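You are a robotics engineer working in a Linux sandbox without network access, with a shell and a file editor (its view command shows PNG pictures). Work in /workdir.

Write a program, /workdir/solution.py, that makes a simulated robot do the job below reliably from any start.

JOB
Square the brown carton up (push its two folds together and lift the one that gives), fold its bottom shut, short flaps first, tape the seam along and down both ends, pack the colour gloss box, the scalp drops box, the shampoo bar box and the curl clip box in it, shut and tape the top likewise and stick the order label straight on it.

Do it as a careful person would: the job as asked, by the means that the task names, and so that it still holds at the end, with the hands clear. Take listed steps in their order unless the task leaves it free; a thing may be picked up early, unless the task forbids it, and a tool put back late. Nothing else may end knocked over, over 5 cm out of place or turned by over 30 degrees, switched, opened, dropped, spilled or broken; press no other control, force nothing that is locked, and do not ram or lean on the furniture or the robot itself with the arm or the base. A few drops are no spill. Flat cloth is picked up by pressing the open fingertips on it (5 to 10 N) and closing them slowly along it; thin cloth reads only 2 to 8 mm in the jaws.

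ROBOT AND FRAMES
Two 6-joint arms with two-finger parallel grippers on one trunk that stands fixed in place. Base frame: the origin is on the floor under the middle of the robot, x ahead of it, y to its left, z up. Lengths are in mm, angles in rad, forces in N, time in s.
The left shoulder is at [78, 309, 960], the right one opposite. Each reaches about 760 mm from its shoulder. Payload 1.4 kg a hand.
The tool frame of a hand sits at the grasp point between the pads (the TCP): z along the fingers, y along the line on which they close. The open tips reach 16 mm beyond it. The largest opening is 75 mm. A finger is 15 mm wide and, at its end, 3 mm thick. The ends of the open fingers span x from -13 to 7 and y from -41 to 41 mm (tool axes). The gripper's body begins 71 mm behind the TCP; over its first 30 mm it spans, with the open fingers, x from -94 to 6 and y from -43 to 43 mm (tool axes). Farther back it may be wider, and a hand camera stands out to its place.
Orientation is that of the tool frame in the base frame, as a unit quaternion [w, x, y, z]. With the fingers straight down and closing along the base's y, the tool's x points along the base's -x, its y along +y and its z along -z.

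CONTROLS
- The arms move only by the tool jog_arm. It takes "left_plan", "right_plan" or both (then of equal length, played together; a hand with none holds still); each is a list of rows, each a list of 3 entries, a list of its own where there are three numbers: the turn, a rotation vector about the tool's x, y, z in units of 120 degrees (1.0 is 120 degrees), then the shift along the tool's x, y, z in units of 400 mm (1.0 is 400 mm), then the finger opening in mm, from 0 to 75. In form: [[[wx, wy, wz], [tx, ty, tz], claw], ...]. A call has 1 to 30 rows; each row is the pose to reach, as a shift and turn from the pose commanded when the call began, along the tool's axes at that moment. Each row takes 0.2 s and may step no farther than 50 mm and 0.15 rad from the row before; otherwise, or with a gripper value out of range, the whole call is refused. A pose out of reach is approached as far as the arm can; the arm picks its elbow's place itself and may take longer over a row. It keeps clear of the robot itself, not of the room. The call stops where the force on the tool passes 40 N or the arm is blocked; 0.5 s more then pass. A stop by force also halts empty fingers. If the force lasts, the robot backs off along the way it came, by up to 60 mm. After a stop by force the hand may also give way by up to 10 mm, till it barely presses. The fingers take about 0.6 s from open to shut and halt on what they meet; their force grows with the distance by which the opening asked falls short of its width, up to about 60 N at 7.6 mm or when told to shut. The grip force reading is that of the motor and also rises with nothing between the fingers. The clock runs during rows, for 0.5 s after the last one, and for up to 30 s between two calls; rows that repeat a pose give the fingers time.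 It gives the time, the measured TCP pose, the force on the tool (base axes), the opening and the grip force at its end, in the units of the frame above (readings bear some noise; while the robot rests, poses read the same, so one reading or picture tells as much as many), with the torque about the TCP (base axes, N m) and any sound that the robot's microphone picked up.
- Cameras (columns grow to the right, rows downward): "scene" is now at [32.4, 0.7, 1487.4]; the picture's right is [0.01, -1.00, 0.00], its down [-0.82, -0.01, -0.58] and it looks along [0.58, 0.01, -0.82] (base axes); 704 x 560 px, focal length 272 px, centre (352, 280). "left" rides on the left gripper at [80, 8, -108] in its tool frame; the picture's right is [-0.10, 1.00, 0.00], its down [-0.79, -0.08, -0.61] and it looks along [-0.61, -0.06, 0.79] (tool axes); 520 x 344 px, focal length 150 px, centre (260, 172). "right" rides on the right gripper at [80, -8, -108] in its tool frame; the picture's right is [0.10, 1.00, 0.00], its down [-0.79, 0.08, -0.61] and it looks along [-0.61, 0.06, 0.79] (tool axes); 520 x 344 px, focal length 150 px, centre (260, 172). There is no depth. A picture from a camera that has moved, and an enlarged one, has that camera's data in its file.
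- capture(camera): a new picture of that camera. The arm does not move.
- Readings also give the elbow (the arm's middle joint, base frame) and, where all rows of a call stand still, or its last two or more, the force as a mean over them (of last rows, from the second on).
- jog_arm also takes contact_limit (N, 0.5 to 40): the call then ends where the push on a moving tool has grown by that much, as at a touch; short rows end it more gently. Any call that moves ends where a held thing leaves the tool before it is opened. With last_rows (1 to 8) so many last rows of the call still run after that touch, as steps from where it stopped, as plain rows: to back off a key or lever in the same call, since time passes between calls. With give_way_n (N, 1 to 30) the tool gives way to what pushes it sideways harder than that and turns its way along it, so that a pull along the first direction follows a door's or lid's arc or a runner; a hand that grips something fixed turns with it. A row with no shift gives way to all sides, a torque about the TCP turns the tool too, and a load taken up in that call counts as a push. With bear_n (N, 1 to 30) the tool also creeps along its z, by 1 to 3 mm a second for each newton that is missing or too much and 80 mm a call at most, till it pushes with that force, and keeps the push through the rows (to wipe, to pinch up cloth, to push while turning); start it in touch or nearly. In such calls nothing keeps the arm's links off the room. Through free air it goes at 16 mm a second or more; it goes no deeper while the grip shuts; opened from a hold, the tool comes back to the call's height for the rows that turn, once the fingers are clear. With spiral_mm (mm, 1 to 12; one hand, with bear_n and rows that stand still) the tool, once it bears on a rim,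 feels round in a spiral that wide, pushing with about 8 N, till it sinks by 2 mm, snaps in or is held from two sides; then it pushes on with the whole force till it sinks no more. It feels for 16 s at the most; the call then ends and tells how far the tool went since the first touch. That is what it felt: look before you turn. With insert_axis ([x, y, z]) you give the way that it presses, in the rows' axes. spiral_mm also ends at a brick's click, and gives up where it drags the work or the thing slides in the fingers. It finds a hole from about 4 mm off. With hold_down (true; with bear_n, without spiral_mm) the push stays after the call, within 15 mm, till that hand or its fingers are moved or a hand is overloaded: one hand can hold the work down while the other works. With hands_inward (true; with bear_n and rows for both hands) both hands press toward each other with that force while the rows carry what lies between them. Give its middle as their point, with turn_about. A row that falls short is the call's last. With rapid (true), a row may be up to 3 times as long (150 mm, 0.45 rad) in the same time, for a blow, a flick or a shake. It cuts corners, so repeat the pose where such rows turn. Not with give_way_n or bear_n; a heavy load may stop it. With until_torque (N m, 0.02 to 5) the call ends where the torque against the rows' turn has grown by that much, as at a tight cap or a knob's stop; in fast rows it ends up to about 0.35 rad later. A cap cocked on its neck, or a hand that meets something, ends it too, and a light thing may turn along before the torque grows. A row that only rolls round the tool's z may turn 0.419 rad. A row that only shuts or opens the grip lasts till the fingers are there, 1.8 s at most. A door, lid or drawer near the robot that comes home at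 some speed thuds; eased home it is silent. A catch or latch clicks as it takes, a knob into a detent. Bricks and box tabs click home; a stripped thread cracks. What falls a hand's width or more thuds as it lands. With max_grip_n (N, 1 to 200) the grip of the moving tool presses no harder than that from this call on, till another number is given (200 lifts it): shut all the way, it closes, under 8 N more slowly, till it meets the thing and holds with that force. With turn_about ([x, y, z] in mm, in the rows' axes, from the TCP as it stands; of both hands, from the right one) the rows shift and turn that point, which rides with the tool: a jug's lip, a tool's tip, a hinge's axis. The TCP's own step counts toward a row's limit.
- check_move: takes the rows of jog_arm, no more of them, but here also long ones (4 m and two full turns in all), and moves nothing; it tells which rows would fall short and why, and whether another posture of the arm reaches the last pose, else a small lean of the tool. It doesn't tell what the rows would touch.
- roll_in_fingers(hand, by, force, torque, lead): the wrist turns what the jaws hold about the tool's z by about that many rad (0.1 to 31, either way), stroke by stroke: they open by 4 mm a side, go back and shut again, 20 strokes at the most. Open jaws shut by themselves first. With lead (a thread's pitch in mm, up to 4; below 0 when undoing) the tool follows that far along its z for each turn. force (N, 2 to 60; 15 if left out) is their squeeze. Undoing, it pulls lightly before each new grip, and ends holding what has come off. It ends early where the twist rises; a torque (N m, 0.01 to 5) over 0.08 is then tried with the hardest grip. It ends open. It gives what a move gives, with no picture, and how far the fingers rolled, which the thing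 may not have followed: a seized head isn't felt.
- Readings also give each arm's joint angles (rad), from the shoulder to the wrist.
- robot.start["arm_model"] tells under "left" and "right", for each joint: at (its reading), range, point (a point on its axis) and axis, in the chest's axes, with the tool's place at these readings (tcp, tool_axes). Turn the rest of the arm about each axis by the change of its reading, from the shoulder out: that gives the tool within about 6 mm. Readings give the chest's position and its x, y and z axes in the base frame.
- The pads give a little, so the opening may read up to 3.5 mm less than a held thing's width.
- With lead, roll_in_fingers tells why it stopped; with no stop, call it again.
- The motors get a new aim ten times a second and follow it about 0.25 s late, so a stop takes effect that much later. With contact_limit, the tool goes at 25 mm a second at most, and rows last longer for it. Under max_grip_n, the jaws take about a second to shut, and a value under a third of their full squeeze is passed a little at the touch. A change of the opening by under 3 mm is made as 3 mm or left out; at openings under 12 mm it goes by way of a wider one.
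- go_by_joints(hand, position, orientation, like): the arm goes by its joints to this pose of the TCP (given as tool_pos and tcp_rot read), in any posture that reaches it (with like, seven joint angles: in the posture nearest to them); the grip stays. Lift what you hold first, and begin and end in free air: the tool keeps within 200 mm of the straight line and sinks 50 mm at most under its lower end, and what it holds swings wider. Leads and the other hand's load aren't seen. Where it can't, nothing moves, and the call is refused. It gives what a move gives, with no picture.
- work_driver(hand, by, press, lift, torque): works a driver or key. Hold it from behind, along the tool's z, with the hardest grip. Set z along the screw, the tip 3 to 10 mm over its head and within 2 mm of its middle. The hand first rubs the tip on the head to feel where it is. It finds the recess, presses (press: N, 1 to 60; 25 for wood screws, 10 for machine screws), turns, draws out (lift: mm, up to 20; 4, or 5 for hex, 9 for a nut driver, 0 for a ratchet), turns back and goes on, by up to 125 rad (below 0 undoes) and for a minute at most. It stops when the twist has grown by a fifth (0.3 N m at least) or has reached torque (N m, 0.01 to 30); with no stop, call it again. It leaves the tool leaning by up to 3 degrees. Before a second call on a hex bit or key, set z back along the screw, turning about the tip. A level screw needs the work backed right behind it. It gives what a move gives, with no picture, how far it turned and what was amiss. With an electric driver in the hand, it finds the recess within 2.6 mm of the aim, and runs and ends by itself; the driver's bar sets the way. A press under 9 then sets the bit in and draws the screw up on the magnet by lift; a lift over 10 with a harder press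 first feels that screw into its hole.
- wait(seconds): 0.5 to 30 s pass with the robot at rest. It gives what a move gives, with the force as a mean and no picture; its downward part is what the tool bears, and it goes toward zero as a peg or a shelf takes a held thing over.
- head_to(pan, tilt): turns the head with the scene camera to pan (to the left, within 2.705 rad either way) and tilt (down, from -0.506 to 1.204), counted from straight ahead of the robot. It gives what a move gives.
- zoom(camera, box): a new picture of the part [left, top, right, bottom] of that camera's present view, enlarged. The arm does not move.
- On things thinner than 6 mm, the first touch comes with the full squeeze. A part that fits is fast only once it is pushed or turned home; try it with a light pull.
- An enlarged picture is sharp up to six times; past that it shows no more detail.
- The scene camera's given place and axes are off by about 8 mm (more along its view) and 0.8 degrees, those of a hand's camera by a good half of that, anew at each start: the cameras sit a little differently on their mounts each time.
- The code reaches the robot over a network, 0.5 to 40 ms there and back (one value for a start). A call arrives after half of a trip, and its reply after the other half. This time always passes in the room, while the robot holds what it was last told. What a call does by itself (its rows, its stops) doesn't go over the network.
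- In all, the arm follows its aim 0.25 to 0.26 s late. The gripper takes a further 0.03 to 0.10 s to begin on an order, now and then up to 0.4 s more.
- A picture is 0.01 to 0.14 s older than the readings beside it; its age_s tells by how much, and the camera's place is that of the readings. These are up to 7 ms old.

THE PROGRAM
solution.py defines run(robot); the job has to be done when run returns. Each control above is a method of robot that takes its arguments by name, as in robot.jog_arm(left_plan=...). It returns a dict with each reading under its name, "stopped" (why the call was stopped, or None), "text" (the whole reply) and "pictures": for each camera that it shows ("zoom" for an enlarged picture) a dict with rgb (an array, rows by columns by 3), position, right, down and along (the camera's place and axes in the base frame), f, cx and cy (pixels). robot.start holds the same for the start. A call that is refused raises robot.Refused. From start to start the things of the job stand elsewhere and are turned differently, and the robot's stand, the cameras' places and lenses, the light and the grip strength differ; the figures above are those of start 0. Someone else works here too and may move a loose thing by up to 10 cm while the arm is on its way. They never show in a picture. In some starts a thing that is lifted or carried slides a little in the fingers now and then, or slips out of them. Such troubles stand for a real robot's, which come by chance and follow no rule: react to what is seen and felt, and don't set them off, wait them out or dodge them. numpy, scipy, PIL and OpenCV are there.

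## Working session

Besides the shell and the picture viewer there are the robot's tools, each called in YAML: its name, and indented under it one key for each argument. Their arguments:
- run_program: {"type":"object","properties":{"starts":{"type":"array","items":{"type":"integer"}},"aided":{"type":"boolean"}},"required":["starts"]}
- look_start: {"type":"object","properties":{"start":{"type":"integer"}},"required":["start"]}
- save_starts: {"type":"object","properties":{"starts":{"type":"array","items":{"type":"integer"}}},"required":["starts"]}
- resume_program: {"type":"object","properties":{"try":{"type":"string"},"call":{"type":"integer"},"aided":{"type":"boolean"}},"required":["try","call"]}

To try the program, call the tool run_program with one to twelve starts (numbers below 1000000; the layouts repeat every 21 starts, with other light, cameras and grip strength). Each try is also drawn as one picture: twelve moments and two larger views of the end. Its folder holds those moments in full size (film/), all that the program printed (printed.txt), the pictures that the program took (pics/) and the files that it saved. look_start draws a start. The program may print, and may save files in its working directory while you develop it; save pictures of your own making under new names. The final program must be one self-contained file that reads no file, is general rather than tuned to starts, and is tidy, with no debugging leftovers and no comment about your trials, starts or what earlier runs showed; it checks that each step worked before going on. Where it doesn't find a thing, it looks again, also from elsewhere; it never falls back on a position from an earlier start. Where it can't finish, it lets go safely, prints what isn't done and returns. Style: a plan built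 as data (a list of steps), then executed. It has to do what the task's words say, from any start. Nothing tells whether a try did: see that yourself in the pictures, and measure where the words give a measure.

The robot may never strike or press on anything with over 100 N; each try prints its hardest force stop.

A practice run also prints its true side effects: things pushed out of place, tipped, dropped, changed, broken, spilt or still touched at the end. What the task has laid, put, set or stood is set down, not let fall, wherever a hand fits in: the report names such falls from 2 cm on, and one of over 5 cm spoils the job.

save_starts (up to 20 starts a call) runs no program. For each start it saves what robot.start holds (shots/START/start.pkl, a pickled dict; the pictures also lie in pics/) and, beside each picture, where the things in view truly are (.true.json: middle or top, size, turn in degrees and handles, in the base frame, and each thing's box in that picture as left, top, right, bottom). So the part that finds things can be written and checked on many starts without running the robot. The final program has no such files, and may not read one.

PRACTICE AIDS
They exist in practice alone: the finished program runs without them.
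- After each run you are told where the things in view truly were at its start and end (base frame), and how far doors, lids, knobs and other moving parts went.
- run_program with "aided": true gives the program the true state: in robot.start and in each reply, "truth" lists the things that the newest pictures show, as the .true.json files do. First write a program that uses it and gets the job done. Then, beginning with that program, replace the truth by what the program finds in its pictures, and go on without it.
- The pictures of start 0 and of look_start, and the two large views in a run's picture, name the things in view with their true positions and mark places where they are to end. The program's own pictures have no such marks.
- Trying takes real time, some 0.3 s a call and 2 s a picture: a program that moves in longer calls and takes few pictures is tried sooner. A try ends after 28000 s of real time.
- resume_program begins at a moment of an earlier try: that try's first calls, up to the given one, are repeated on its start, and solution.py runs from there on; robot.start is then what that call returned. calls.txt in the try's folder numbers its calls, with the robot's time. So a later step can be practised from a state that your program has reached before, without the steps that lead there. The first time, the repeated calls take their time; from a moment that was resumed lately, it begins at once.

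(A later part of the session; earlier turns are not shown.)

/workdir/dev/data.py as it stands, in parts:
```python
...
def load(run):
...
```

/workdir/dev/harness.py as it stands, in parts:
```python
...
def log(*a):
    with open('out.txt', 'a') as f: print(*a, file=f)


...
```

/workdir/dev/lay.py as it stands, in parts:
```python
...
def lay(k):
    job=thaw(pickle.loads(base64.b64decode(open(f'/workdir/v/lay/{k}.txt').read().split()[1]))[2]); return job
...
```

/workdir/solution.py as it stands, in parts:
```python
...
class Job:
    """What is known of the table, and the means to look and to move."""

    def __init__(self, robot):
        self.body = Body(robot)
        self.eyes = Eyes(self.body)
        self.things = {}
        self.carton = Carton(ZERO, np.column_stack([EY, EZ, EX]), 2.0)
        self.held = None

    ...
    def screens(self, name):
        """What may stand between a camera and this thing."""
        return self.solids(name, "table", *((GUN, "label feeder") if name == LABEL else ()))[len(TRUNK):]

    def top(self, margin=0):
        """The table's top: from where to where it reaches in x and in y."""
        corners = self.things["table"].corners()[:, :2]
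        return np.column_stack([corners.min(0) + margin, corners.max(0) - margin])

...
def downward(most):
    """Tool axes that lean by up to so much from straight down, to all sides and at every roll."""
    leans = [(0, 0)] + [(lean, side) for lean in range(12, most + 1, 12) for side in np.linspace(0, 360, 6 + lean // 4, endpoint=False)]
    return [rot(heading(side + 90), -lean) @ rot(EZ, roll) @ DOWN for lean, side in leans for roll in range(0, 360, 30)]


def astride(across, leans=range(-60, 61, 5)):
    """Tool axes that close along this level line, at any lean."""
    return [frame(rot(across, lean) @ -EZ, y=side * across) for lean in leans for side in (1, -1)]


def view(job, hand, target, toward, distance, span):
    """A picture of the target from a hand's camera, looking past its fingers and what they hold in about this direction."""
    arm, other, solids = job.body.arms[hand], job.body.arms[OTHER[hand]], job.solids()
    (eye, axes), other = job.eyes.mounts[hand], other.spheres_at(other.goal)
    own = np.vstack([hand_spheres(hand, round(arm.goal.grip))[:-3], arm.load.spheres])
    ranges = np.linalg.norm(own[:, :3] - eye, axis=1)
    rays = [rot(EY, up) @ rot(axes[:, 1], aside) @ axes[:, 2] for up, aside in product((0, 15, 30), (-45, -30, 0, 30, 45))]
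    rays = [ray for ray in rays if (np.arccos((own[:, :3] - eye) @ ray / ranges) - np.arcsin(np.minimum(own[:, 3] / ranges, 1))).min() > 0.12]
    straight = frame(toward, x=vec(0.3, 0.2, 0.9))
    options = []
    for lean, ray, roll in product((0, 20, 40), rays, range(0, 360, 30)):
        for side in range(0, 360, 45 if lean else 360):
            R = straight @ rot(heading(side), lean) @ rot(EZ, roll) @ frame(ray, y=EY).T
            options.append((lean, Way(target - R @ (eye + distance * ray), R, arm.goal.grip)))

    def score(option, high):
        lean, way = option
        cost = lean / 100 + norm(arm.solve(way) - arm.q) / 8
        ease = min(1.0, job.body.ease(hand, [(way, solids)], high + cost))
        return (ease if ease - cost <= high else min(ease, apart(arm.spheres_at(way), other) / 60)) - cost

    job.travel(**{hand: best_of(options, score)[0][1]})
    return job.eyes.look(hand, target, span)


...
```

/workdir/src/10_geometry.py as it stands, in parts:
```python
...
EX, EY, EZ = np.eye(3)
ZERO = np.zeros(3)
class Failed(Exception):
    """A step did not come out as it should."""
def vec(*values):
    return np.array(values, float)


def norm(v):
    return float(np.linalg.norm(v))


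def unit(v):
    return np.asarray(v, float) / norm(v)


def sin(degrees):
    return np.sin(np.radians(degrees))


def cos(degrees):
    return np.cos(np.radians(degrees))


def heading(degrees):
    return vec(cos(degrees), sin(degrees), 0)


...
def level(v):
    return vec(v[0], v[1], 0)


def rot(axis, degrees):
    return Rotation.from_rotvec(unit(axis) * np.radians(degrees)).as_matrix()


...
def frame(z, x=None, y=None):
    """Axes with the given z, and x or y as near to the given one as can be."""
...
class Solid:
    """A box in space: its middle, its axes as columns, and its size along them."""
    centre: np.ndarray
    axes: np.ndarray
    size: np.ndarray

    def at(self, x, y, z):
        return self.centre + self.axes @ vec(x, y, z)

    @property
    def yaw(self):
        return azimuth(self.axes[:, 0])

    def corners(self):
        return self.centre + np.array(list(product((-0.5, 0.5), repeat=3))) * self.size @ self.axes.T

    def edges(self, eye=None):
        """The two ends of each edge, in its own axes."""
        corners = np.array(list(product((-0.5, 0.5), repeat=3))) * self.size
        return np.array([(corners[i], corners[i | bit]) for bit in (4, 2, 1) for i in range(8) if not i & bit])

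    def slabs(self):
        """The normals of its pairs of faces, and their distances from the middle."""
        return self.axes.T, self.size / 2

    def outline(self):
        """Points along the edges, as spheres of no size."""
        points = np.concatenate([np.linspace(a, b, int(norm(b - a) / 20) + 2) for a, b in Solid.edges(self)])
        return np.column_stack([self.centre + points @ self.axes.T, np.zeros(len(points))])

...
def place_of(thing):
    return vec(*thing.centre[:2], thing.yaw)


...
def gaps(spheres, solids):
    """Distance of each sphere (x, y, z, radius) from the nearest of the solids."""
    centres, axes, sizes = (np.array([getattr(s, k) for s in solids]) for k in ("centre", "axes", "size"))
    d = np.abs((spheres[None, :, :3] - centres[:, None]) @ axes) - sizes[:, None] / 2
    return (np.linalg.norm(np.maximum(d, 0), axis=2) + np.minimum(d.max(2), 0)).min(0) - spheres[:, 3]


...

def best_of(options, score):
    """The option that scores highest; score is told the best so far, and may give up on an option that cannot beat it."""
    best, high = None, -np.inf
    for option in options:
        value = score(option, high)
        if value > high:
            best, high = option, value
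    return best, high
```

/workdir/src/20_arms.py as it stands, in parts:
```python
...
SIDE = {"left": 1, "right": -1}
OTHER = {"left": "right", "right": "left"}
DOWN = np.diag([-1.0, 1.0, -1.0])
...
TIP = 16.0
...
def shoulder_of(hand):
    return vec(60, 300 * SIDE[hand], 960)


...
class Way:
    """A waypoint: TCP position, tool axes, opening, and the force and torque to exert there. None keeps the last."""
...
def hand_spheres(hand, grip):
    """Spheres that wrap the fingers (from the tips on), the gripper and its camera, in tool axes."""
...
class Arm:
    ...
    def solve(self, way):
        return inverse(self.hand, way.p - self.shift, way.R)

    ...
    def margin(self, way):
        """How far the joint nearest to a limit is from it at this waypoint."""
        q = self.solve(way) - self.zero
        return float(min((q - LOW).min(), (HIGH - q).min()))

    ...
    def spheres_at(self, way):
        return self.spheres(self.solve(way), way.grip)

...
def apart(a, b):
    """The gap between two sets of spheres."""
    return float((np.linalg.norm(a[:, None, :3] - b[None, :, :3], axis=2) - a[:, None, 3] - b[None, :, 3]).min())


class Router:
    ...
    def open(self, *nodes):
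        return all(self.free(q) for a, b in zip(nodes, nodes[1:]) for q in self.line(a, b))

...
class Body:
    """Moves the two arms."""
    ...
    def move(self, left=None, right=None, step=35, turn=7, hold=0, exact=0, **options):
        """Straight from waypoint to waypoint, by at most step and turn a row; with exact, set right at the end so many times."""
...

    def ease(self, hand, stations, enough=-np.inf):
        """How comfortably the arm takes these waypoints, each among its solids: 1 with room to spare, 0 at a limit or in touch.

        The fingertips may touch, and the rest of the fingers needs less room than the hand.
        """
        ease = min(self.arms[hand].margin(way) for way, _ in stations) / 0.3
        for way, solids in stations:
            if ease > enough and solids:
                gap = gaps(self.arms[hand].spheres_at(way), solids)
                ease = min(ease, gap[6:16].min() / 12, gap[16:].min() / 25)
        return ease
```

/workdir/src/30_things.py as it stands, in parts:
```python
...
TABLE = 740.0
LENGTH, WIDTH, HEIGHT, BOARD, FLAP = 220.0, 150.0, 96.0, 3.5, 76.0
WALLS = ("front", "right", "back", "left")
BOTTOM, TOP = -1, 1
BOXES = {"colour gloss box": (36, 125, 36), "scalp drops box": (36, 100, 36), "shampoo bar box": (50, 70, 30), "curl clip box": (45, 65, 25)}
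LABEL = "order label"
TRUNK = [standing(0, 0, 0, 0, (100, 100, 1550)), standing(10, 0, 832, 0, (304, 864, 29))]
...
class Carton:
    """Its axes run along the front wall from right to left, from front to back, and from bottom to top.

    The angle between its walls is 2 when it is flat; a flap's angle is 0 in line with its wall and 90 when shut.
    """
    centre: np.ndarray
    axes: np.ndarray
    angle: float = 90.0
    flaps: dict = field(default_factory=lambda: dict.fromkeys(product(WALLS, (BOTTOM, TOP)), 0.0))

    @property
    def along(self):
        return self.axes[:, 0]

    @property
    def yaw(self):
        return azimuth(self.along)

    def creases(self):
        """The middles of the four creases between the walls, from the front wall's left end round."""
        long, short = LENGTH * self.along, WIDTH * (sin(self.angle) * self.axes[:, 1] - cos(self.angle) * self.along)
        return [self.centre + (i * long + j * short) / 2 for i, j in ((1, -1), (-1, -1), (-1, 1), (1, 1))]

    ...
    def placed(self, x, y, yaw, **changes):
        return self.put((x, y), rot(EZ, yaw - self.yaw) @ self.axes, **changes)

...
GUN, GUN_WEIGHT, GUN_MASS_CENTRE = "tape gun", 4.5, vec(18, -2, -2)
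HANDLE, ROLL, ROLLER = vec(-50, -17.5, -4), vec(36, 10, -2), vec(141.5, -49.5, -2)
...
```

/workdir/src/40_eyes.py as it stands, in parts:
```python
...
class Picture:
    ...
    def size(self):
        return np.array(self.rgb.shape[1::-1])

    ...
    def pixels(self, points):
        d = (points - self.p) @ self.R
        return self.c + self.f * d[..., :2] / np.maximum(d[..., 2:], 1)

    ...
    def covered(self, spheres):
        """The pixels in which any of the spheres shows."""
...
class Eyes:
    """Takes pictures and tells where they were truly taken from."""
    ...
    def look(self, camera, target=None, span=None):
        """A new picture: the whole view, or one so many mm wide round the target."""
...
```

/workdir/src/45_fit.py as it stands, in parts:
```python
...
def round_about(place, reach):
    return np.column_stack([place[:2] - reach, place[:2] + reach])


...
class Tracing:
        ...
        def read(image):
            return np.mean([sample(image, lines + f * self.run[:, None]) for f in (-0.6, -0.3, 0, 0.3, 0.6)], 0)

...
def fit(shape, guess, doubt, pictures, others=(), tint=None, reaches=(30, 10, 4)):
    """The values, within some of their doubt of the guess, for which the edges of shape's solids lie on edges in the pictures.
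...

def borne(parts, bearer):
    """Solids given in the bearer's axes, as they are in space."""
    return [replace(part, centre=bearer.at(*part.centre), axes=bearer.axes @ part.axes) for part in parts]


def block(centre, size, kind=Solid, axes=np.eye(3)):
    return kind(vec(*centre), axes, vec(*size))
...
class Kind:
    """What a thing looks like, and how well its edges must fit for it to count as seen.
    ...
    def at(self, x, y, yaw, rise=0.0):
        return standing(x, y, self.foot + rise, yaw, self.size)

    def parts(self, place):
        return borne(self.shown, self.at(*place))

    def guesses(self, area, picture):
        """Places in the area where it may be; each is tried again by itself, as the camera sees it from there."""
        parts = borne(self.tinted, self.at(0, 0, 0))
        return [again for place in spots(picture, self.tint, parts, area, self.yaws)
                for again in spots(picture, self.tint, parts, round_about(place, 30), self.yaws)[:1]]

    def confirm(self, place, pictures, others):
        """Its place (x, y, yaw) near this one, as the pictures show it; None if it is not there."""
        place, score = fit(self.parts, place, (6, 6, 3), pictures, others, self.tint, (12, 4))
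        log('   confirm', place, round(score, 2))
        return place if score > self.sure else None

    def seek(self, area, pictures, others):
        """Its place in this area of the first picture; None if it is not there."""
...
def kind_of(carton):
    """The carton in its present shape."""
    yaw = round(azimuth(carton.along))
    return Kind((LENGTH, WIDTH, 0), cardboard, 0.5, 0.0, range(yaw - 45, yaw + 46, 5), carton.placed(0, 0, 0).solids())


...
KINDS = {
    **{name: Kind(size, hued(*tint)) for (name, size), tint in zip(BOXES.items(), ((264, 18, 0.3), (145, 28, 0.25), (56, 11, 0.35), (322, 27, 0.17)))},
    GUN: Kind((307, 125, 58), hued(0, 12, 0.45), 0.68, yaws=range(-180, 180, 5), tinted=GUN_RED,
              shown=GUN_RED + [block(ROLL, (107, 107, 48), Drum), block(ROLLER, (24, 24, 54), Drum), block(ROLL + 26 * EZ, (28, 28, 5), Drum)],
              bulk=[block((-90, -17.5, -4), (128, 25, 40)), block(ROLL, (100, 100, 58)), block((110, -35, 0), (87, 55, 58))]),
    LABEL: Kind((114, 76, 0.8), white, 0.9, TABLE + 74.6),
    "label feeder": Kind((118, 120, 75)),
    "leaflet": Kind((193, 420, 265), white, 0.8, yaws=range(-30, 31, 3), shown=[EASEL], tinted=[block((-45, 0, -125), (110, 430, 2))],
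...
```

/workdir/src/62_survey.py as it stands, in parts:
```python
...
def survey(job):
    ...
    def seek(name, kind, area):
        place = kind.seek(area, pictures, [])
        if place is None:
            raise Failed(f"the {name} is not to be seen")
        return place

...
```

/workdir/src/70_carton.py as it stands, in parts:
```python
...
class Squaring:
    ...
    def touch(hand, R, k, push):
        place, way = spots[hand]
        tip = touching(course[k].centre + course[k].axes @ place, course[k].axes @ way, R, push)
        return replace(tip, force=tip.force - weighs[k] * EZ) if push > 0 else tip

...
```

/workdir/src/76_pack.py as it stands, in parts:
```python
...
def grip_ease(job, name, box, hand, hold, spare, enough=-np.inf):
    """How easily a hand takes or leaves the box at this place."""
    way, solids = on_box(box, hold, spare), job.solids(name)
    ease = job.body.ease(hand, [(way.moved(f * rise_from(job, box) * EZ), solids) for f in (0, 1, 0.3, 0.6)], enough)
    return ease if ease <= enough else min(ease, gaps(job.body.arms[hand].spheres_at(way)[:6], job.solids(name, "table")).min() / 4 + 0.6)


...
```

```bash
cd /workdir && cat dev/x10.py; d=$(ls -d runs/049*); grep -E "want|TRUE|aim|==" $d/out.txt | cut -c1-150 | tail -42
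```

```text
half = LENGTH / 2 + BOARD
def gun(job):
    for k in range(3):
        take_gun(job)
        if job.body.right.width>10: return
        a=job.body.right; a.load=Load(); job.held=None
        job.body.move(right=replace(a.goal.moved(60*EZ),grip=OPEN))
        job.travel(right=Way(vec(330,-330,1000),DOWN))
        see_gun(job)
def walls(job, end=BOTTOM):
    d=seam_way(job.carton)
    gaze(job,'left',on_seam(job.carton,end,half,-30), unit(-d-0.5*EZ), 250, 260)
    gaze(job,'right',on_seam(job.carton,end,-half,-30), unit(d-0.5*EZ), 250, 260)
    see(job,'end',420)
STEPS=[('long',None),('gun',gun),('hold',hold_shut,BOTTOM,14),('tape',tape,BOTTOM,85),('put',put_gun),('spin',spin,vec(450,-150),100),
 ('gun2',gun),('hold2',hold_shut,BOTTOM,12),('tape2',tape,BOTTOM,-10),('put2',put_gun),('walls',walls),
 ('back',lambda job: shove(job,vec(380,-150),wrap(90-azimuth(job.carton.along),180))),('tip1',tip_over,100),
 ('back2',lambda job: shove(job,vec(390,-150),wrap(90-azimuth(job.carton.along),180))),('tip2',tip_over,100)]
== gun done #105 t=190.5 cpu=0.1
aim left 1.04 [0.2, -0.54, -0.82] [-0.28, 0.77, -0.57]
== hold done #109 t=200.3 cpu=0.1
== tape done #126 t=240.5 cpu=0.4
== put done #134 t=260.7 cpu=0.2
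aim both 1.03 [(np.float64(1.05), [-0.0, -0.41, -0.91], [-1.0, 0.0, 0.0]), (np.float64(1.03), [0.13, 0.73, -0.67], [-0.45, -0.56, -0.7])]
   want [ 449.9 -148.7  864.1] 130.3 180.0
   want [ 450.  -150.   864.1] 137.0 180.0
aim both 1.02 [(np.float64(1.02), [0.06, -0.86, -0.5], [0.53, 0.45, -0.72]), (np.float64(1.05), [0.0, 0.41, -0.91], [0.0, 0.91, 0.41])]
   want [ 451.3 -153.1  864.1] 166.2 180.0
   want [ 450.7 -151.6  864.1] -163.4 180.0
   want [ 450.  -150.   864.1] -133.0 180.0
aim both 1.03 [(np.float64(1.03), [0.13, -0.73, -0.67], [-0.54, -0.62, 0.57]), (np.float64(1.05), [0.2, 0.35, -0.91], [-0.98, 0.04, -0.2])]
   want [ 443.  -156.2  864.1] -108.9 180.0
   want [ 450.  -150.   864.1] -80.0 180.0
== spin done #175 t=328.6 cpu=3.2
== gun2 done #184 t=345.2 cpu=0.1
aim left 1.04 [0.07, -0.64, -0.77] [-0.09, 0.76, -0.64]
== hold2 done #189 t=359.3 cpu=0.2
== tape2 done #206 t=397.0 cpu=0.5
== put2 done #214 t=416.3 cpu=0.2
== walls done #221 t=423.8 cpu=0.2
aim both 1.05 [(np.float64(1.05), [-0.0, -0.41, -0.91], [-0.87, -0.46, 0.2]), (np.float64(1.05), [0.2, 0.35, -0.91], [-0.98, 0.04, -0.2])]
   want [ 380. -150.  864.] -90.0 180.0
== back done #231 t=440.4 cpu=1.0
aim both 0.4 [(np.float64(0.4), [0.57, -0.48, -0.67], [-0.81, -0.16, -0.57]), (np.float64(1.03), [0.37, 0.64, -0.67], [-0.92, 0.14, -0.37])]
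   want [ 439.  -150.7  884.9] -90.7 156.0
   want [ 476.2 -151.1  872.8] -90.7 123.0
   want [ 509.9 -151.5  818.5] -90.7 90.0
== tip1 done #245 t=459.5 cpu=1.2
aim both 1.04 [(np.float64(1.04), [0.18, -0.56, -0.81], [-0.98, -0.06, -0.18]), (np.float64(1.05), [0.2, 0.35, -0.91], [-0.04, 0.94, 0.35])]
   want [ 390.  -150.   818.8] -90.0 90.0
== back2 done #255 t=475.9 cpu=1.0
aim both 0.51 [(np.float64(0.51), [0.57, -0.48, -0.67], [-0.81, -0.16, -0.57]), (np.float64(1.03), [0.37, 0.64, -0.67], [-0.92, 0.14, -0.37])]
   want [ 430.3 -146.4  831.4] -87.3 66.0
   want [ 452.4 -145.3  823.6] -87.2 33.0
   want [ 465.5 -144.7  789.8] -87.2 0.0
== tip2 done #269 t=495.4 cpu=1.2
```

```bash
cd /workdir && cat > /tmp/m2.py <<'E'
__name__='x'; exec(open('/workdir/dev/lay.py').read())
M.log=lambda *a:None
for k in range(int(sys.argv[1]),21,2):
    job=lay(k); out=[]
    for n in BOXES:
        e={}
        for h in SIDE:
            holds=product((0,-0.15,0.15,-0.3,0.3),(0,-10,10,-20,20,-32,32,-45,45,-58,58),(1,-1))
            e[h]=best_of(holds,lambda hold,high:min(1,grip_ease(job,n,job.things[n],h,hold,24,high)))[1]
        out.append(f"{n[:5]} {job.things[n].centre[:2].round()} {e['left']:.1f}/{e['right']:.1f}")
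    gun=job.things[GUN]; a=job.body.right; g=[]
    for tau in (20,30,40):
        def on(t):
            u,w,n=(rot(EZ,t)@gun.axes).T
            return Way(gun.at(*HANDLE),frame(sin(tau)*u-cos(tau)*n,y=-w),75,ZERO,ZERO)
        g.append('/'.join(f"{a.margin(on(t)):.2f}" for t in (0,15,25)))
    print(k,*out,'| gun',*g)
E
export OMP_NUM_THREADS=1; python3 /tmp/m2.py 0 > /tmp/a & python3 /tmp/m2.py 1 >/tmp/b; wait; sort -n /tmp/a /tmp/b
```

```text
0 colou [460. 215.] 1.0/-0.1 scalp [603.  58.] 0.9/0.2 shamp [472.  15.] 1.0/1.0 curl  [646. -85.] -1.0/-2.6 | gun -0.45/-0.15/0.05 -0.46/-0.15/0.06 -0.49/-0.17/0.06
1 colou [540. 220.] 1.0/-0.1 scalp [356. 224.] 1.0/0.5 shamp [430. 144.] 1.0/1.0 curl  [341. 334.] 1.0/-5.4 | gun -0.27/0.04/0.24 -0.26/0.07/0.29 -0.27/0.09/0.33
2 colou [448. 117.] 1.0/1.0 scalp [359. 263.] 1.0/-0.3 shamp [306. 112.] 1.0/1.0 curl  [542. 258.] 1.0/-5.9 | gun -0.43/-0.12/0.09 -0.43/-0.09/0.12 -0.44/-0.09/0.15
3 colou [476. 283.] 1.0/-5.6 scalp [465. 138.] 1.0/-0.7 shamp [457.  19.] 1.0/1.0 curl  [552.  55.] 1.0/0.8 | gun -0.06/0.23/0.30 -0.05/0.26/0.30 -0.07/0.28/0.22
4 colou [377. 137.] 1.0/1.0 scalp [460. 181.] 1.0/1.0 shamp [312.  14.] 1.0/1.0 curl  [472.  10.] 1.0/1.0 | gun -0.20/0.10/0.29 -0.19/0.13/0.34 -0.21/0.14/0.38
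5 colou [407. 141.] 1.0/1.0 scalp [578. 106.] 1.0/-2.9 shamp [437.  21.] 1.0/1.0 curl  [534. -50.] 0.8/1.0 | gun -0.15/0.14/0.34 -0.15/0.16/0.37 -0.18/0.17/0.40
6 colou [456. 105.] 1.0/1.0 scalp [376. 149.] 1.0/1.0 shamp [557.  92.] 1.0/1.0 curl  [541. -62.] -2.5/1.0 | gun -0.09/-0.19/-0.41 -0.09/-0.11/-0.40 -0.11/-0.07/-0.42
7 colou [398. 283.] 1.0/0.6 scalp [315. 121.] 1.0/1.0 shamp [516. 159.] 1.0/-0.6 curl  [418. 137.] 1.0/-1.5 | gun -0.14/0.16/0.35 -0.13/0.20/0.40 -0.13/0.22/0.46
8 colou [544. 311.] 1.0/-4.9 scalp [443. 139.] 1.0/1.0 shamp [624. 170.] -1.2/-1.9 curl  [605.  71.] -1.8/-0.5 | gun -0.79/-0.50/-0.30 -0.80/-0.51/-0.31 -0.83/-0.55/-0.35
9 colou [531. 200.] 1.0/0.4 scalp [444.  97.] 1.0/1.0 shamp [372.  25.] 1.0/1.0 curl  [583.  80.] 1.0/-0.4 | gun -0.24/0.06/0.26 -0.24/0.08/0.29 -0.26/0.08/0.31
10 colou [400. 153.] 1.0/-0.5 scalp [375.  29.] 1.0/1.0 shamp [418. -56.] 1.0/1.0 curl  [512.  56.] 1.0/1.0 | gun -0.16/0.14/-0.09 -0.16/0.15/0.16 -0.19/0.15/0.25
11 colou [478. 175.] 1.0/-3.5 scalp [345.  46.] 1.0/1.0 shamp [331. -26.] 1.0/1.0 curl  [440. -51.] 0.8/0.8 | gun -0.07/0.22/0.41 -0.05/0.26/0.47 -0.05/0.30/0.53
12 colou [356. 249.] 1.0/1.0 scalp [488.  99.] 1.0/1.0 shamp [306.  83.] 1.0/1.0 curl  [530. 205.] 1.0/-0.5 | gun -0.10/0.20/0.39 -0.08/0.24/0.45 -0.08/0.27/0.50
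13 colou [354. 144.] 1.0/1.0 scalp [368. -33.] 1.0/1.0 shamp [505. -25.] -0.1/1.0 curl  [502.  81.] 1.0/-1.7 | gun -0.22/0.09/0.28 -0.21/0.11/0.32 -0.24/0.11/0.35
14 colou [569. 165.] 1.0/0.0 scalp [420. 219.] 1.0/1.0 shamp [436.  50.] 1.0/1.0 curl  [611.  48.] -1.8/0.6 | gun -0.65/-0.34/-0.14 -0.65/-0.35/-0.14 -0.68/-0.37/-0.15
15 colou [411. 258.] 1.0/1.0 scalp [480. 130.] 1.0/-2.5 shamp [387.   7.] 1.0/1.0 curl  [515.  10.] 1.0/1.0 | gun -0.39/-0.08/0.11 -0.39/-0.07/0.14 -0.42/-0.09/0.15
16 colou [425. 152.] 1.0/1.0 scalp [386.  67.] 1.0/1.0 shamp [349. -23.] 1.0/1.0 curl  [487.  17.] 1.0/1.0 | gun -0.16/0.14/0.33 -0.15/0.16/0.37 -0.17/0.18/0.41
17 colou [382. 366.] 1.0/-5.4 scalp [454. 228.] 1.0/0.0 shamp [336. 110.] 1.0/1.0 curl  [478. 119.] 1.0/0.4 | gun -0.45/-0.13/0.07 -0.44/-0.10/0.12 -0.45/-0.09/0.16
18 colou [693. 190.] 1.0/-2.4 scalp [528. 244.] 1.0/-5.2 shamp [563.  28.] 1.0/-2.3 curl  [485. 150.] 1.0/1.0 | gun -0.31/-0.01/0.19 -0.31/0.01/0.22 -0.34/-0.00/0.23
19 colou [443. 158.] 1.0/1.0 scalp [345.  32.] 1.0/1.0 shamp [353. -42.] 1.0/1.0 curl  [500. -39.] 1.0/1.0 | gun -0.32/-0.02/0.17 -0.32/-0.01/0.20 -0.35/-0.01/0.22
20 colou [602. 287.] 1.0/-7.1 scalp [433. 115.] 1.0/1.0 shamp [404. 303.] 1.0/1.0 curl  [584. 113.] 1.0/-0.2 | gun -0.65/-0.34/-0.14 -0.65/-0.34/-0.13 -0.68/-0.37/-0.15
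```

```bash
cd /workdir && mkdir -p old && cp -r src old/src1 && python3 - <<'E'
p='src/10_geometry.py'; s=open(p).read()
s=s.replace('''    def corners(self):''','''    def bears(self, part):
        """A solid given in this one's axes, as it is in space."""
        return replace(part, centre=self.at(*part.centre), axes=self.axes @ part.axes)

    def local(self, other):
        """A solid as it is in this one's axes."""
        return replace(other, centre=(other.centre - self.centre) @ self.axes, axes=self.axes.T @ other.axes)

    def moved(self, shift, twist=0.0):
        return replace(self, centre=self.centre + shift, axes=rot(EZ, twist) @ self.axes)

    def corners(self):''')
s=s.replace('''def best_of(options, score):
    """The option that scores highest; score is told the best so far, and may give up on an option that cannot beat it."""
    best, high = None, -np.inf
    for option in options:
        value = score(option, high)
        if value > high:
            best, high = option, value
    return best, high
''','''def best_of(options, checks, enough=np.inf):
    """The best of some (cost, option) pairs, and its ease: the least that its checks give, 1 at most. An option is worth its ease less its cost.

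    The checks are drawn one by one, and no more of them once the option cannot win; the first option that is easy enough ends the search.
    """
    best, easy, worth = None, -np.inf, -np.inf
    for cost, option in sorted(options, key=lambda pair: pair[0]):
        if 1 - cost <= worth or easy >= enough:
            break
        ease = 1.0
        for value in checks(option):
            ease = min(ease, value)
            if ease - cost <= worth:
                break
        else:
            best, easy, worth = option, ease, ease - cost
    return best, easy
''')
open(p,'w').write(s)

p='src/20_arms.py'; s=open(p).read()
i=s.index('    def ease(self, hand')
s=s[:i]+'''    def eases(self, hand, stations):
        """How comfortably the arm takes these waypoints, each among its solids: 1 with room to spare, 0 at a limit or in touch.

        The fingertips may touch, and the rest of the fingers needs less room than the hand.
        """
        arm = self.arms[hand]
        for way, _ in stations:
            yield arm.margin(way) / 0.3
        for way, solids in stations:
            gap = gaps(arm.spheres_at(way), solids)
            yield min(gap[6:16].min() / 12, gap[16:].min() / 25)


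'''
s=s.replace('''    @property
    def tip(self):
        return self.p + TIP * self.R[:, 2]

    def spheres(self, q''','''    @property
    def tip(self):
        return self.p + TIP * self.R[:, 2]

    @property
    def tool(self):
        return Solid(self.p, self.R, ZERO)

    def spheres(self, q''')
open(p,'w').write(s)

p='src/30_things.py'; s=open(p).read()
s=s.replace('''product(WALLS, (BOTTOM, TOP)), 0.0))
''','''product(WALLS, (BOTTOM, TOP)), 0.0))
    goods: dict = field(default_factory=dict)

    @property
    def shell(self):
        return Solid(self.centre, self.axes, vec(LENGTH, WIDTH, HEIGHT))
''')
s=s.replace('''WALLS = ("front", "right", "back", "left")
''','''WALLS = ("front", "right", "back", "left")
LONG, SHORT = WALLS[::2], WALLS[1::2]
''')
open(p,'w').write(s)

p='src/45_fit.py'; s=open(p).read()
s=s.replace('''def borne(parts, bearer):
    """Solids given in the bearer's axes, as they are in space."""
    return [replace(part, centre=bearer.at(*part.centre), axes=bearer.axes @ part.axes) for part in parts]


''','')
s=s.replace('''        return borne(self.shown, self.at(*place))''','''        return [self.at(*place).bears(part) for part in self.shown]''')
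s=s.replace("parts = borne(self.tinted, self.at(0, 0, 0))","parts = [self.at(0, 0, 0).bears(part) for part in self.tinted]")
open(p,'w').write(s)
E
cat > src/60_job.py <<'E'
# ---------------------------------------------------------------- the job

PARKED = {hand: Way(vec(170, 560 * side, 1000), rot(EZ, 60 * side) @ DOWN) for hand, side in SIDE.items()}


@dataclass
class Held:
    """A thing in a hand: where it was taken from, and how it sits in the tool's axes."""
    name: str
    hand: str
    origin: Solid
    seat: Solid

    def at(self, thing, force=ZERO):
        """The waypoint that brings it to this place."""
        R = thing.axes @ self.seat.axes.T
        return Way(thing.centre - R @ self.seat.centre, R, 0.0, force, ZERO)


class Job:
    """What is known of the table, and the means to look and to move."""

    def __init__(self, robot):
        self.body = Body(robot)
        self.eyes = Eyes(self.body)
        self.things = {}
        self.carton = Carton(ZERO, np.column_stack([EY, EZ, EX]), 2.0)
        self.held = self.spot = self.gun_home = None
        self.taped = set()

    def solids(self, *without):
        solids = TRUNK + [thing.bears(part) for name, thing in self.things.items() if name not in without for part in kind_for(name, thing).bulk]
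        if "carton" not in without:
            solids += self.carton.solids() + [self.carton.shell.bears(box) for box in self.carton.goods.values()]
        return solids

    def screens(self, name):
        """What may stand between a camera and this thing."""
        return self.solids(name, "table", *((GUN, "label feeder") if name == LABEL else ()))[len(TRUNK):]

    def top(self, margin=0):
        """The table's top: from where to where it reaches in x and in y."""
        corners = self.things["table"].corners()[:, :2]
        return np.column_stack([np.sort(corners, 0)[3] + margin, np.sort(corners, 0)[4] - margin])

    def on_table(self, solids):
        """How far within the table's rim these solids lie."""
        points, (low, high) = np.vstack([solid.corners()[:, :2] for solid in solids]), self.top().T
        return min((points - low).min(), (high - points).min())

    def travel(self, exact=0, without=(), **goals):
        self.body.travel(self.solids(*without), exact, **goals)

    def park(self, *hands):
        self.travel(**{hand: PARKED[hand] for hand in hands or SIDE})

    def aim(self, stations, options):
        """For each hand, those of its optional tool axes with which it takes its stations most easily, apart from the other hand; and the ease.

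        stations(hand, axes) gives the waypoints, each among its solids.
        """
        ranked = {}
        for hand, choices in options.items():
            eases = [(least(self.body.eases(hand, stations(hand, R))), R) for R in choices]
            ranked[hand] = [(ease, R, [self.body.arms[hand].spheres_at(way)[6:] for way, _ in stations(hand, R)])
                            for ease, R in sorted(eases, key=lambda pair: pair[1][2, 2] / 20 - pair[0])[:60]]

        def checks(choice):
            yield from (ease for ease, _, _ in choice)
            for one, other in combinations(choice, 2):
                yield from (apart(a, b) / 25 for a, b in zip(one[2], other[2]))

        choice, ease = best_of([(sum(1 + R[2, 2] for _, R, _ in choice) / 40, choice) for choice in product(*ranked.values())], checks)
        log("aim", round(ease, 2), [(h[0], round(e, 2), R[:, 2].round(2).tolist(), R[:, 0].round(2).tolist()) for h, (e, R, _) in zip(ranked, choice or ())])
        return {hand: R for hand, (_, R, _) in zip(ranked, choice or ())}, ease


def least(eases):
    """The least of some eases, 1 at most; one under 0 is bad enough."""
    low = 1.0
    for ease in eases:
        low = min(low, ease)
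        if low < 0:
            break
    return low


def feasible(found, what):
    """What a search found, if it can be done at all."""
    option, ease = found
    if ease < 0.05:
        raise Failed(f"no way to {what}")
    return option


@lru_cache(maxsize=None)
def downward(most):
    """Tool axes that lean by up to so much from straight down, to all sides and at every roll."""
    leans = [(0, 0)] + [(lean, side) for lean in range(12, most + 1, 12) for side in np.linspace(0, 360, 6 + lean // 4, endpoint=False)]
    return [rot(heading(side + 90), -lean) @ rot(EZ, roll) @ DOWN for lean, side in leans for roll in range(0, 360, 30)]


def astride(across, leans=range(-60, 61, 5)):
    """Tool axes that close along this level line, at any lean."""
    return [frame(rot(across, lean) @ -EZ, y=side * across) for lean in leans for side in (1, -1)]


def view(job, hand, target, toward, distance, span):
    """A picture of the target from a hand's camera, looking past its fingers and what they hold in about this direction."""
    arm, other, solids = job.body.arms[hand], job.body.arms[OTHER[hand]], job.solids()
    (eye, axes), other = job.eyes.mounts[hand], other.spheres_at(other.goal)
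    own = np.vstack([hand_spheres(hand, round(arm.goal.grip))[:-3], arm.load.spheres])
    ranges = np.linalg.norm(own[:, :3] - eye, axis=1)
    rays = [rot(EY, up) @ rot(axes[:, 1], aside) @ axes[:, 2] for up, aside in product((0, 15, 30), (-45, -30, 0, 30, 45))]
    rays = [ray for ray in rays if (np.arccos((own[:, :3] - eye) @ ray / ranges) - np.arcsin(np.minimum(own[:, 3] / ranges, 1))).min() > 0.12]
    straight = frame(toward, x=vec(0.3, 0.2, 0.9))
    options = []
    for lean, ray, roll in product((0, 20, 40), rays, range(0, 360, 30)):
        for side in range(0, 360, 45 if lean else 360):
            R = straight @ rot(heading(side), lean) @ rot(EZ, roll) @ frame(ray, y=EY).T
            way = Way(target - R @ (eye + distance * ray), R, arm.goal.grip)
            options.append((lean / 100 + norm(arm.solve(way) - arm.q) / 8, way))

    def checks(way):
        yield from job.body.eases(hand, [(way, solids)])
        yield min(gaps(arm.spheres_at(way), solids).min() / 25, apart(arm.spheres_at(way), other) / 60)

    job.travel(**{hand: feasible(best_of(options, checks), "get a good view")})
    return job.eyes.look(hand, target, span)


def clear_picture(job, solids, span, movable=tuple(SIDE)):
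    """A picture of these solids from the head, with an arm parked first if it hides much of them and is free to go."""
    points = np.vstack([solid.outline()[:, :3] for solid in solids])
    whole, arms = job.eyes.placed(job.eyes.whole["scene"]), job.body.arms
    column, row = np.clip(whole.pixels(points), 0, whole.size - 1).astype(int).T
    hiding = [hand for hand in movable if whole.covered(arms[hand].spheres(arms[hand].q, arms[hand].width))[row, column].mean() > 0.12]
    if hiding:
        job.park(*hiding)
    return job.eyes.look("scene", points.mean(0), span)


def search(job, name, kinds, place):
    """Which of its looks a thing has, and where it is: it is sought where it last was, then round about, then all over the table, then by each hand."""
    others, middle, near = job.screens(name), vec(*place[:2], TABLE), round_about(place, 130)
    picture = clear_picture(job, kinds[0].parts(place), 320 + max(kinds[0].size))
    found = kinds[0].confirm(place, [picture], others)
    if found is not None:
        return kinds[0], found

    def glances():
        yield near, picture
        job.park()
        yield job.top(), job.eyes.look("scene")
        for hand in SIDE:
            with suppress(Failed):
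                yield round_about(place, 250), view(job, hand, middle, unit(level(middle - shoulder_of(hand))) - 1.5 * EZ, 330, 900)

    for area, picture in glances():
        for kind in kinds:
            found = kind.seek(area, [picture], others)
            if found is not None:
                return kind, found
    raise Failed(f"the {name} is not to be seen")


def find(job, name):
    thing = job.things[name]
    kind, place = search(job, name, [kind_for(name, thing)], place_of(thing))
    job.things[name] = kind.at(*place)
    return job.things[name]


def seen_from(job, hand, name, thing):
    """The exact place of a thing that should lie here, as the hand over it sees it; None if it is not there."""
    kind = replace(kind_for(name, thing), foot=thing.centre[2] - thing.size[2] / 2)
    found = kind.confirm(place_of(thing), [job.eyes.look(hand, thing.centre, 2.2 * max(thing.size))], job.screens(name))
    return None if found is None else kind.at(*found)


def fit_carton(job, known, picture, flaps, shear):
    """The carton as the picture shows it near this guess, and how well it fits."""
    def carton(v):
        return known.placed(*v[:3], angle=v[3], flaps={**known.flaps, **dict(zip(flaps, v[4:]))})

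    guess = np.r_[place_of(known), known.angle, [known.flaps[key] for key in flaps]]
    found, score = fit(lambda v: carton(v).solids(), guess, (10, 10, 4, shear, *[10] * len(flaps)), [picture], job.screens("carton"), cardboard, (28, 12, 6, 3))
    return carton(found), score


def measure(job, *guesses, flaps=(), shear=0.0, movable=tuple(SIDE)):
    """Look at the carton from the head, and note how it stands: as known, or as one of these guesses.

    These flaps may have moved, and its squareness by about shear.
    """
    guesses = (job.carton, *guesses)

    def best(guesses):
        picture = clear_picture(job, guesses[0].solids(), 560, movable)
        return max((fit_carton(job, guess, picture, flaps, shear) for guess in guesses), key=lambda pair: pair[1])

    carton, score = best(guesses)
    if score < 0.5 and len(movable) == 2:
        kinds = [kind_of(guess) for guess in guesses]
        kind, place = search(job, "carton", kinds, place_of(job.carton))
        carton, score = best([guess.placed(*place) for guess, its in zip(guesses, kinds) if its is kind])
    if score < 0.45:
        raise Failed("the carton is not as it should be")
    job.carton = carton
    return carton


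E
cat >> src/45_fit.py <<'E'


def kind_for(name, thing):
    """A box looks as its present size has it, whichever face it lies on."""
    return Kind(tuple(thing.size), KINDS[name].tint) if name in BOXES else KINDS[name]


E
```

```text
(no output)
```

```bash
cd /workdir && ls old src && wc -l src/*.py && tail -12 src/45_fit.py && grep -n "def best_of" -A22 src/10_geometry.py && grep -n "def eases" -A14 src/20_arms.py && tail -30 src/60_job.py
```

```text
old:
src1

src:
10_geometry.py
20_arms.py
30_things.py
40_eyes.py
45_fit.py
60_job.py
62_survey.py
70_carton.py
72_flaps.py
74_tape.py
76_pack.py
  183 src/10_geometry.py
  437 src/20_arms.py
   91 src/30_things.py
  208 src/40_eyes.py
  220 src/45_fit.py
  212 src/60_job.py
   71 src/62_survey.py
  215 src/70_carton.py
   48 src/72_flaps.py
   71 src/74_tape.py
  106 src/76_pack.py
 1862 total
    LABEL: Kind((114, 76, 0.8), white, 0.9, TABLE + 74.6),
    "label feeder": Kind((118, 120, 75)),
    "leaflet": Kind((193, 420, 265), white, 0.8, yaws=range(-30, 31, 3), shown=[EASEL], tinted=[block((-45, 0, -125), (110, 430, 2))],
                    bulk=[replace(EASEL, size=vec(8, 420, 297)), block((67, 0, 0), (60, 420, 265))]),
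    "table": Kind((700, 1200, 25), hued(27, 13, 0.38), 0.45, TABLE - 25, range(-2, 3))}


def kind_for(name, thing):
    """A box looks as its present size has it, whichever face it lies on."""
    return Kind(tuple(thing.size), KINDS[name].tint) if name in BOXES else KINDS[name]


165:def best_of(options, checks, enough=np.inf):
166-    """The best of some (cost, option) pairs, and its ease: the least that its checks give, 1 at most. An option is worth its ease less its cost.
167-
168-    The checks are drawn one by one, and no more of them once the option cannot win; the first option that is easy enough ends the search.
169-    """
170-    best, easy, worth = None, -np.inf, -np.inf
171-    for cost, option in sorted(options, key=lambda pair: pair[0]):
172-        if 1 - cost <= worth or easy >= enough:
173-            break
174-        ease = 1.0
175-        for value in checks(option):
176-            ease = min(ease, value)
177-            if ease - cost <= worth:
178-                break
179-        else:
180-            best, easy, worth = option, ease, ease - cost
181-    return best, easy
182-
183-
425:    def eases(self, hand, stations):
426-        """How comfortably the arm takes these waypoints, each among its solids: 1 with room to spare, 0 at a limit or in touch.
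427-
428-        The fingertips may touch, and the rest of the fingers needs less room than the hand.
429-        """
430-        arm = self.arms[hand]
431-        for way, _ in stations:
432-            yield arm.margin(way) / 0.3
433-        for way, solids in stations:
434-            gap = gaps(arm.spheres_at(way), solids)
435-            yield min(gap[6:16].min() / 12, gap[16:].min() / 25)
436-
437-
    def carton(v):
        return known.placed(*v[:3], angle=v[3], flaps={**known.flaps, **dict(zip(flaps, v[4:]))})

    guess = np.r_[place_of(known), known.angle, [known.flaps[key] for key in flaps]]
    found, score = fit(lambda v: carton(v).solids(), guess, (10, 10, 4, shear, *[10] * len(flaps)), [picture], job.screens("carton"), cardboard, (28, 12, 6, 3))
    return carton(found), score


def measure(job, *guesses, flaps=(), shear=0.0, movable=tuple(SIDE)):
    """Look at the carton from the head, and note how it stands: as known, or as one of these guesses.

    These flaps may have moved, and its squareness by about shear.
    """
    guesses = (job.carton, *guesses)

    def best(guesses):
        picture = clear_picture(job, guesses[0].solids(), 560, movable)
        return max((fit_carton(job, guess, picture, flaps, shear) for guess in guesses), key=lambda pair: pair[1])

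    carton, score = best(guesses)
    if score < 0.5 and len(movable) == 2:
        kinds = [kind_of(guess) for guess in guesses]
        kind, place = search(job, "carton", kinds, place_of(job.carton))
        carton, score = best([guess.placed(*place) for guess, its in zip(guesses, kinds) if its is kind])
    if score < 0.45:
        raise Failed("the carton is not as it should be")
    job.carton = carton
    return carton
```

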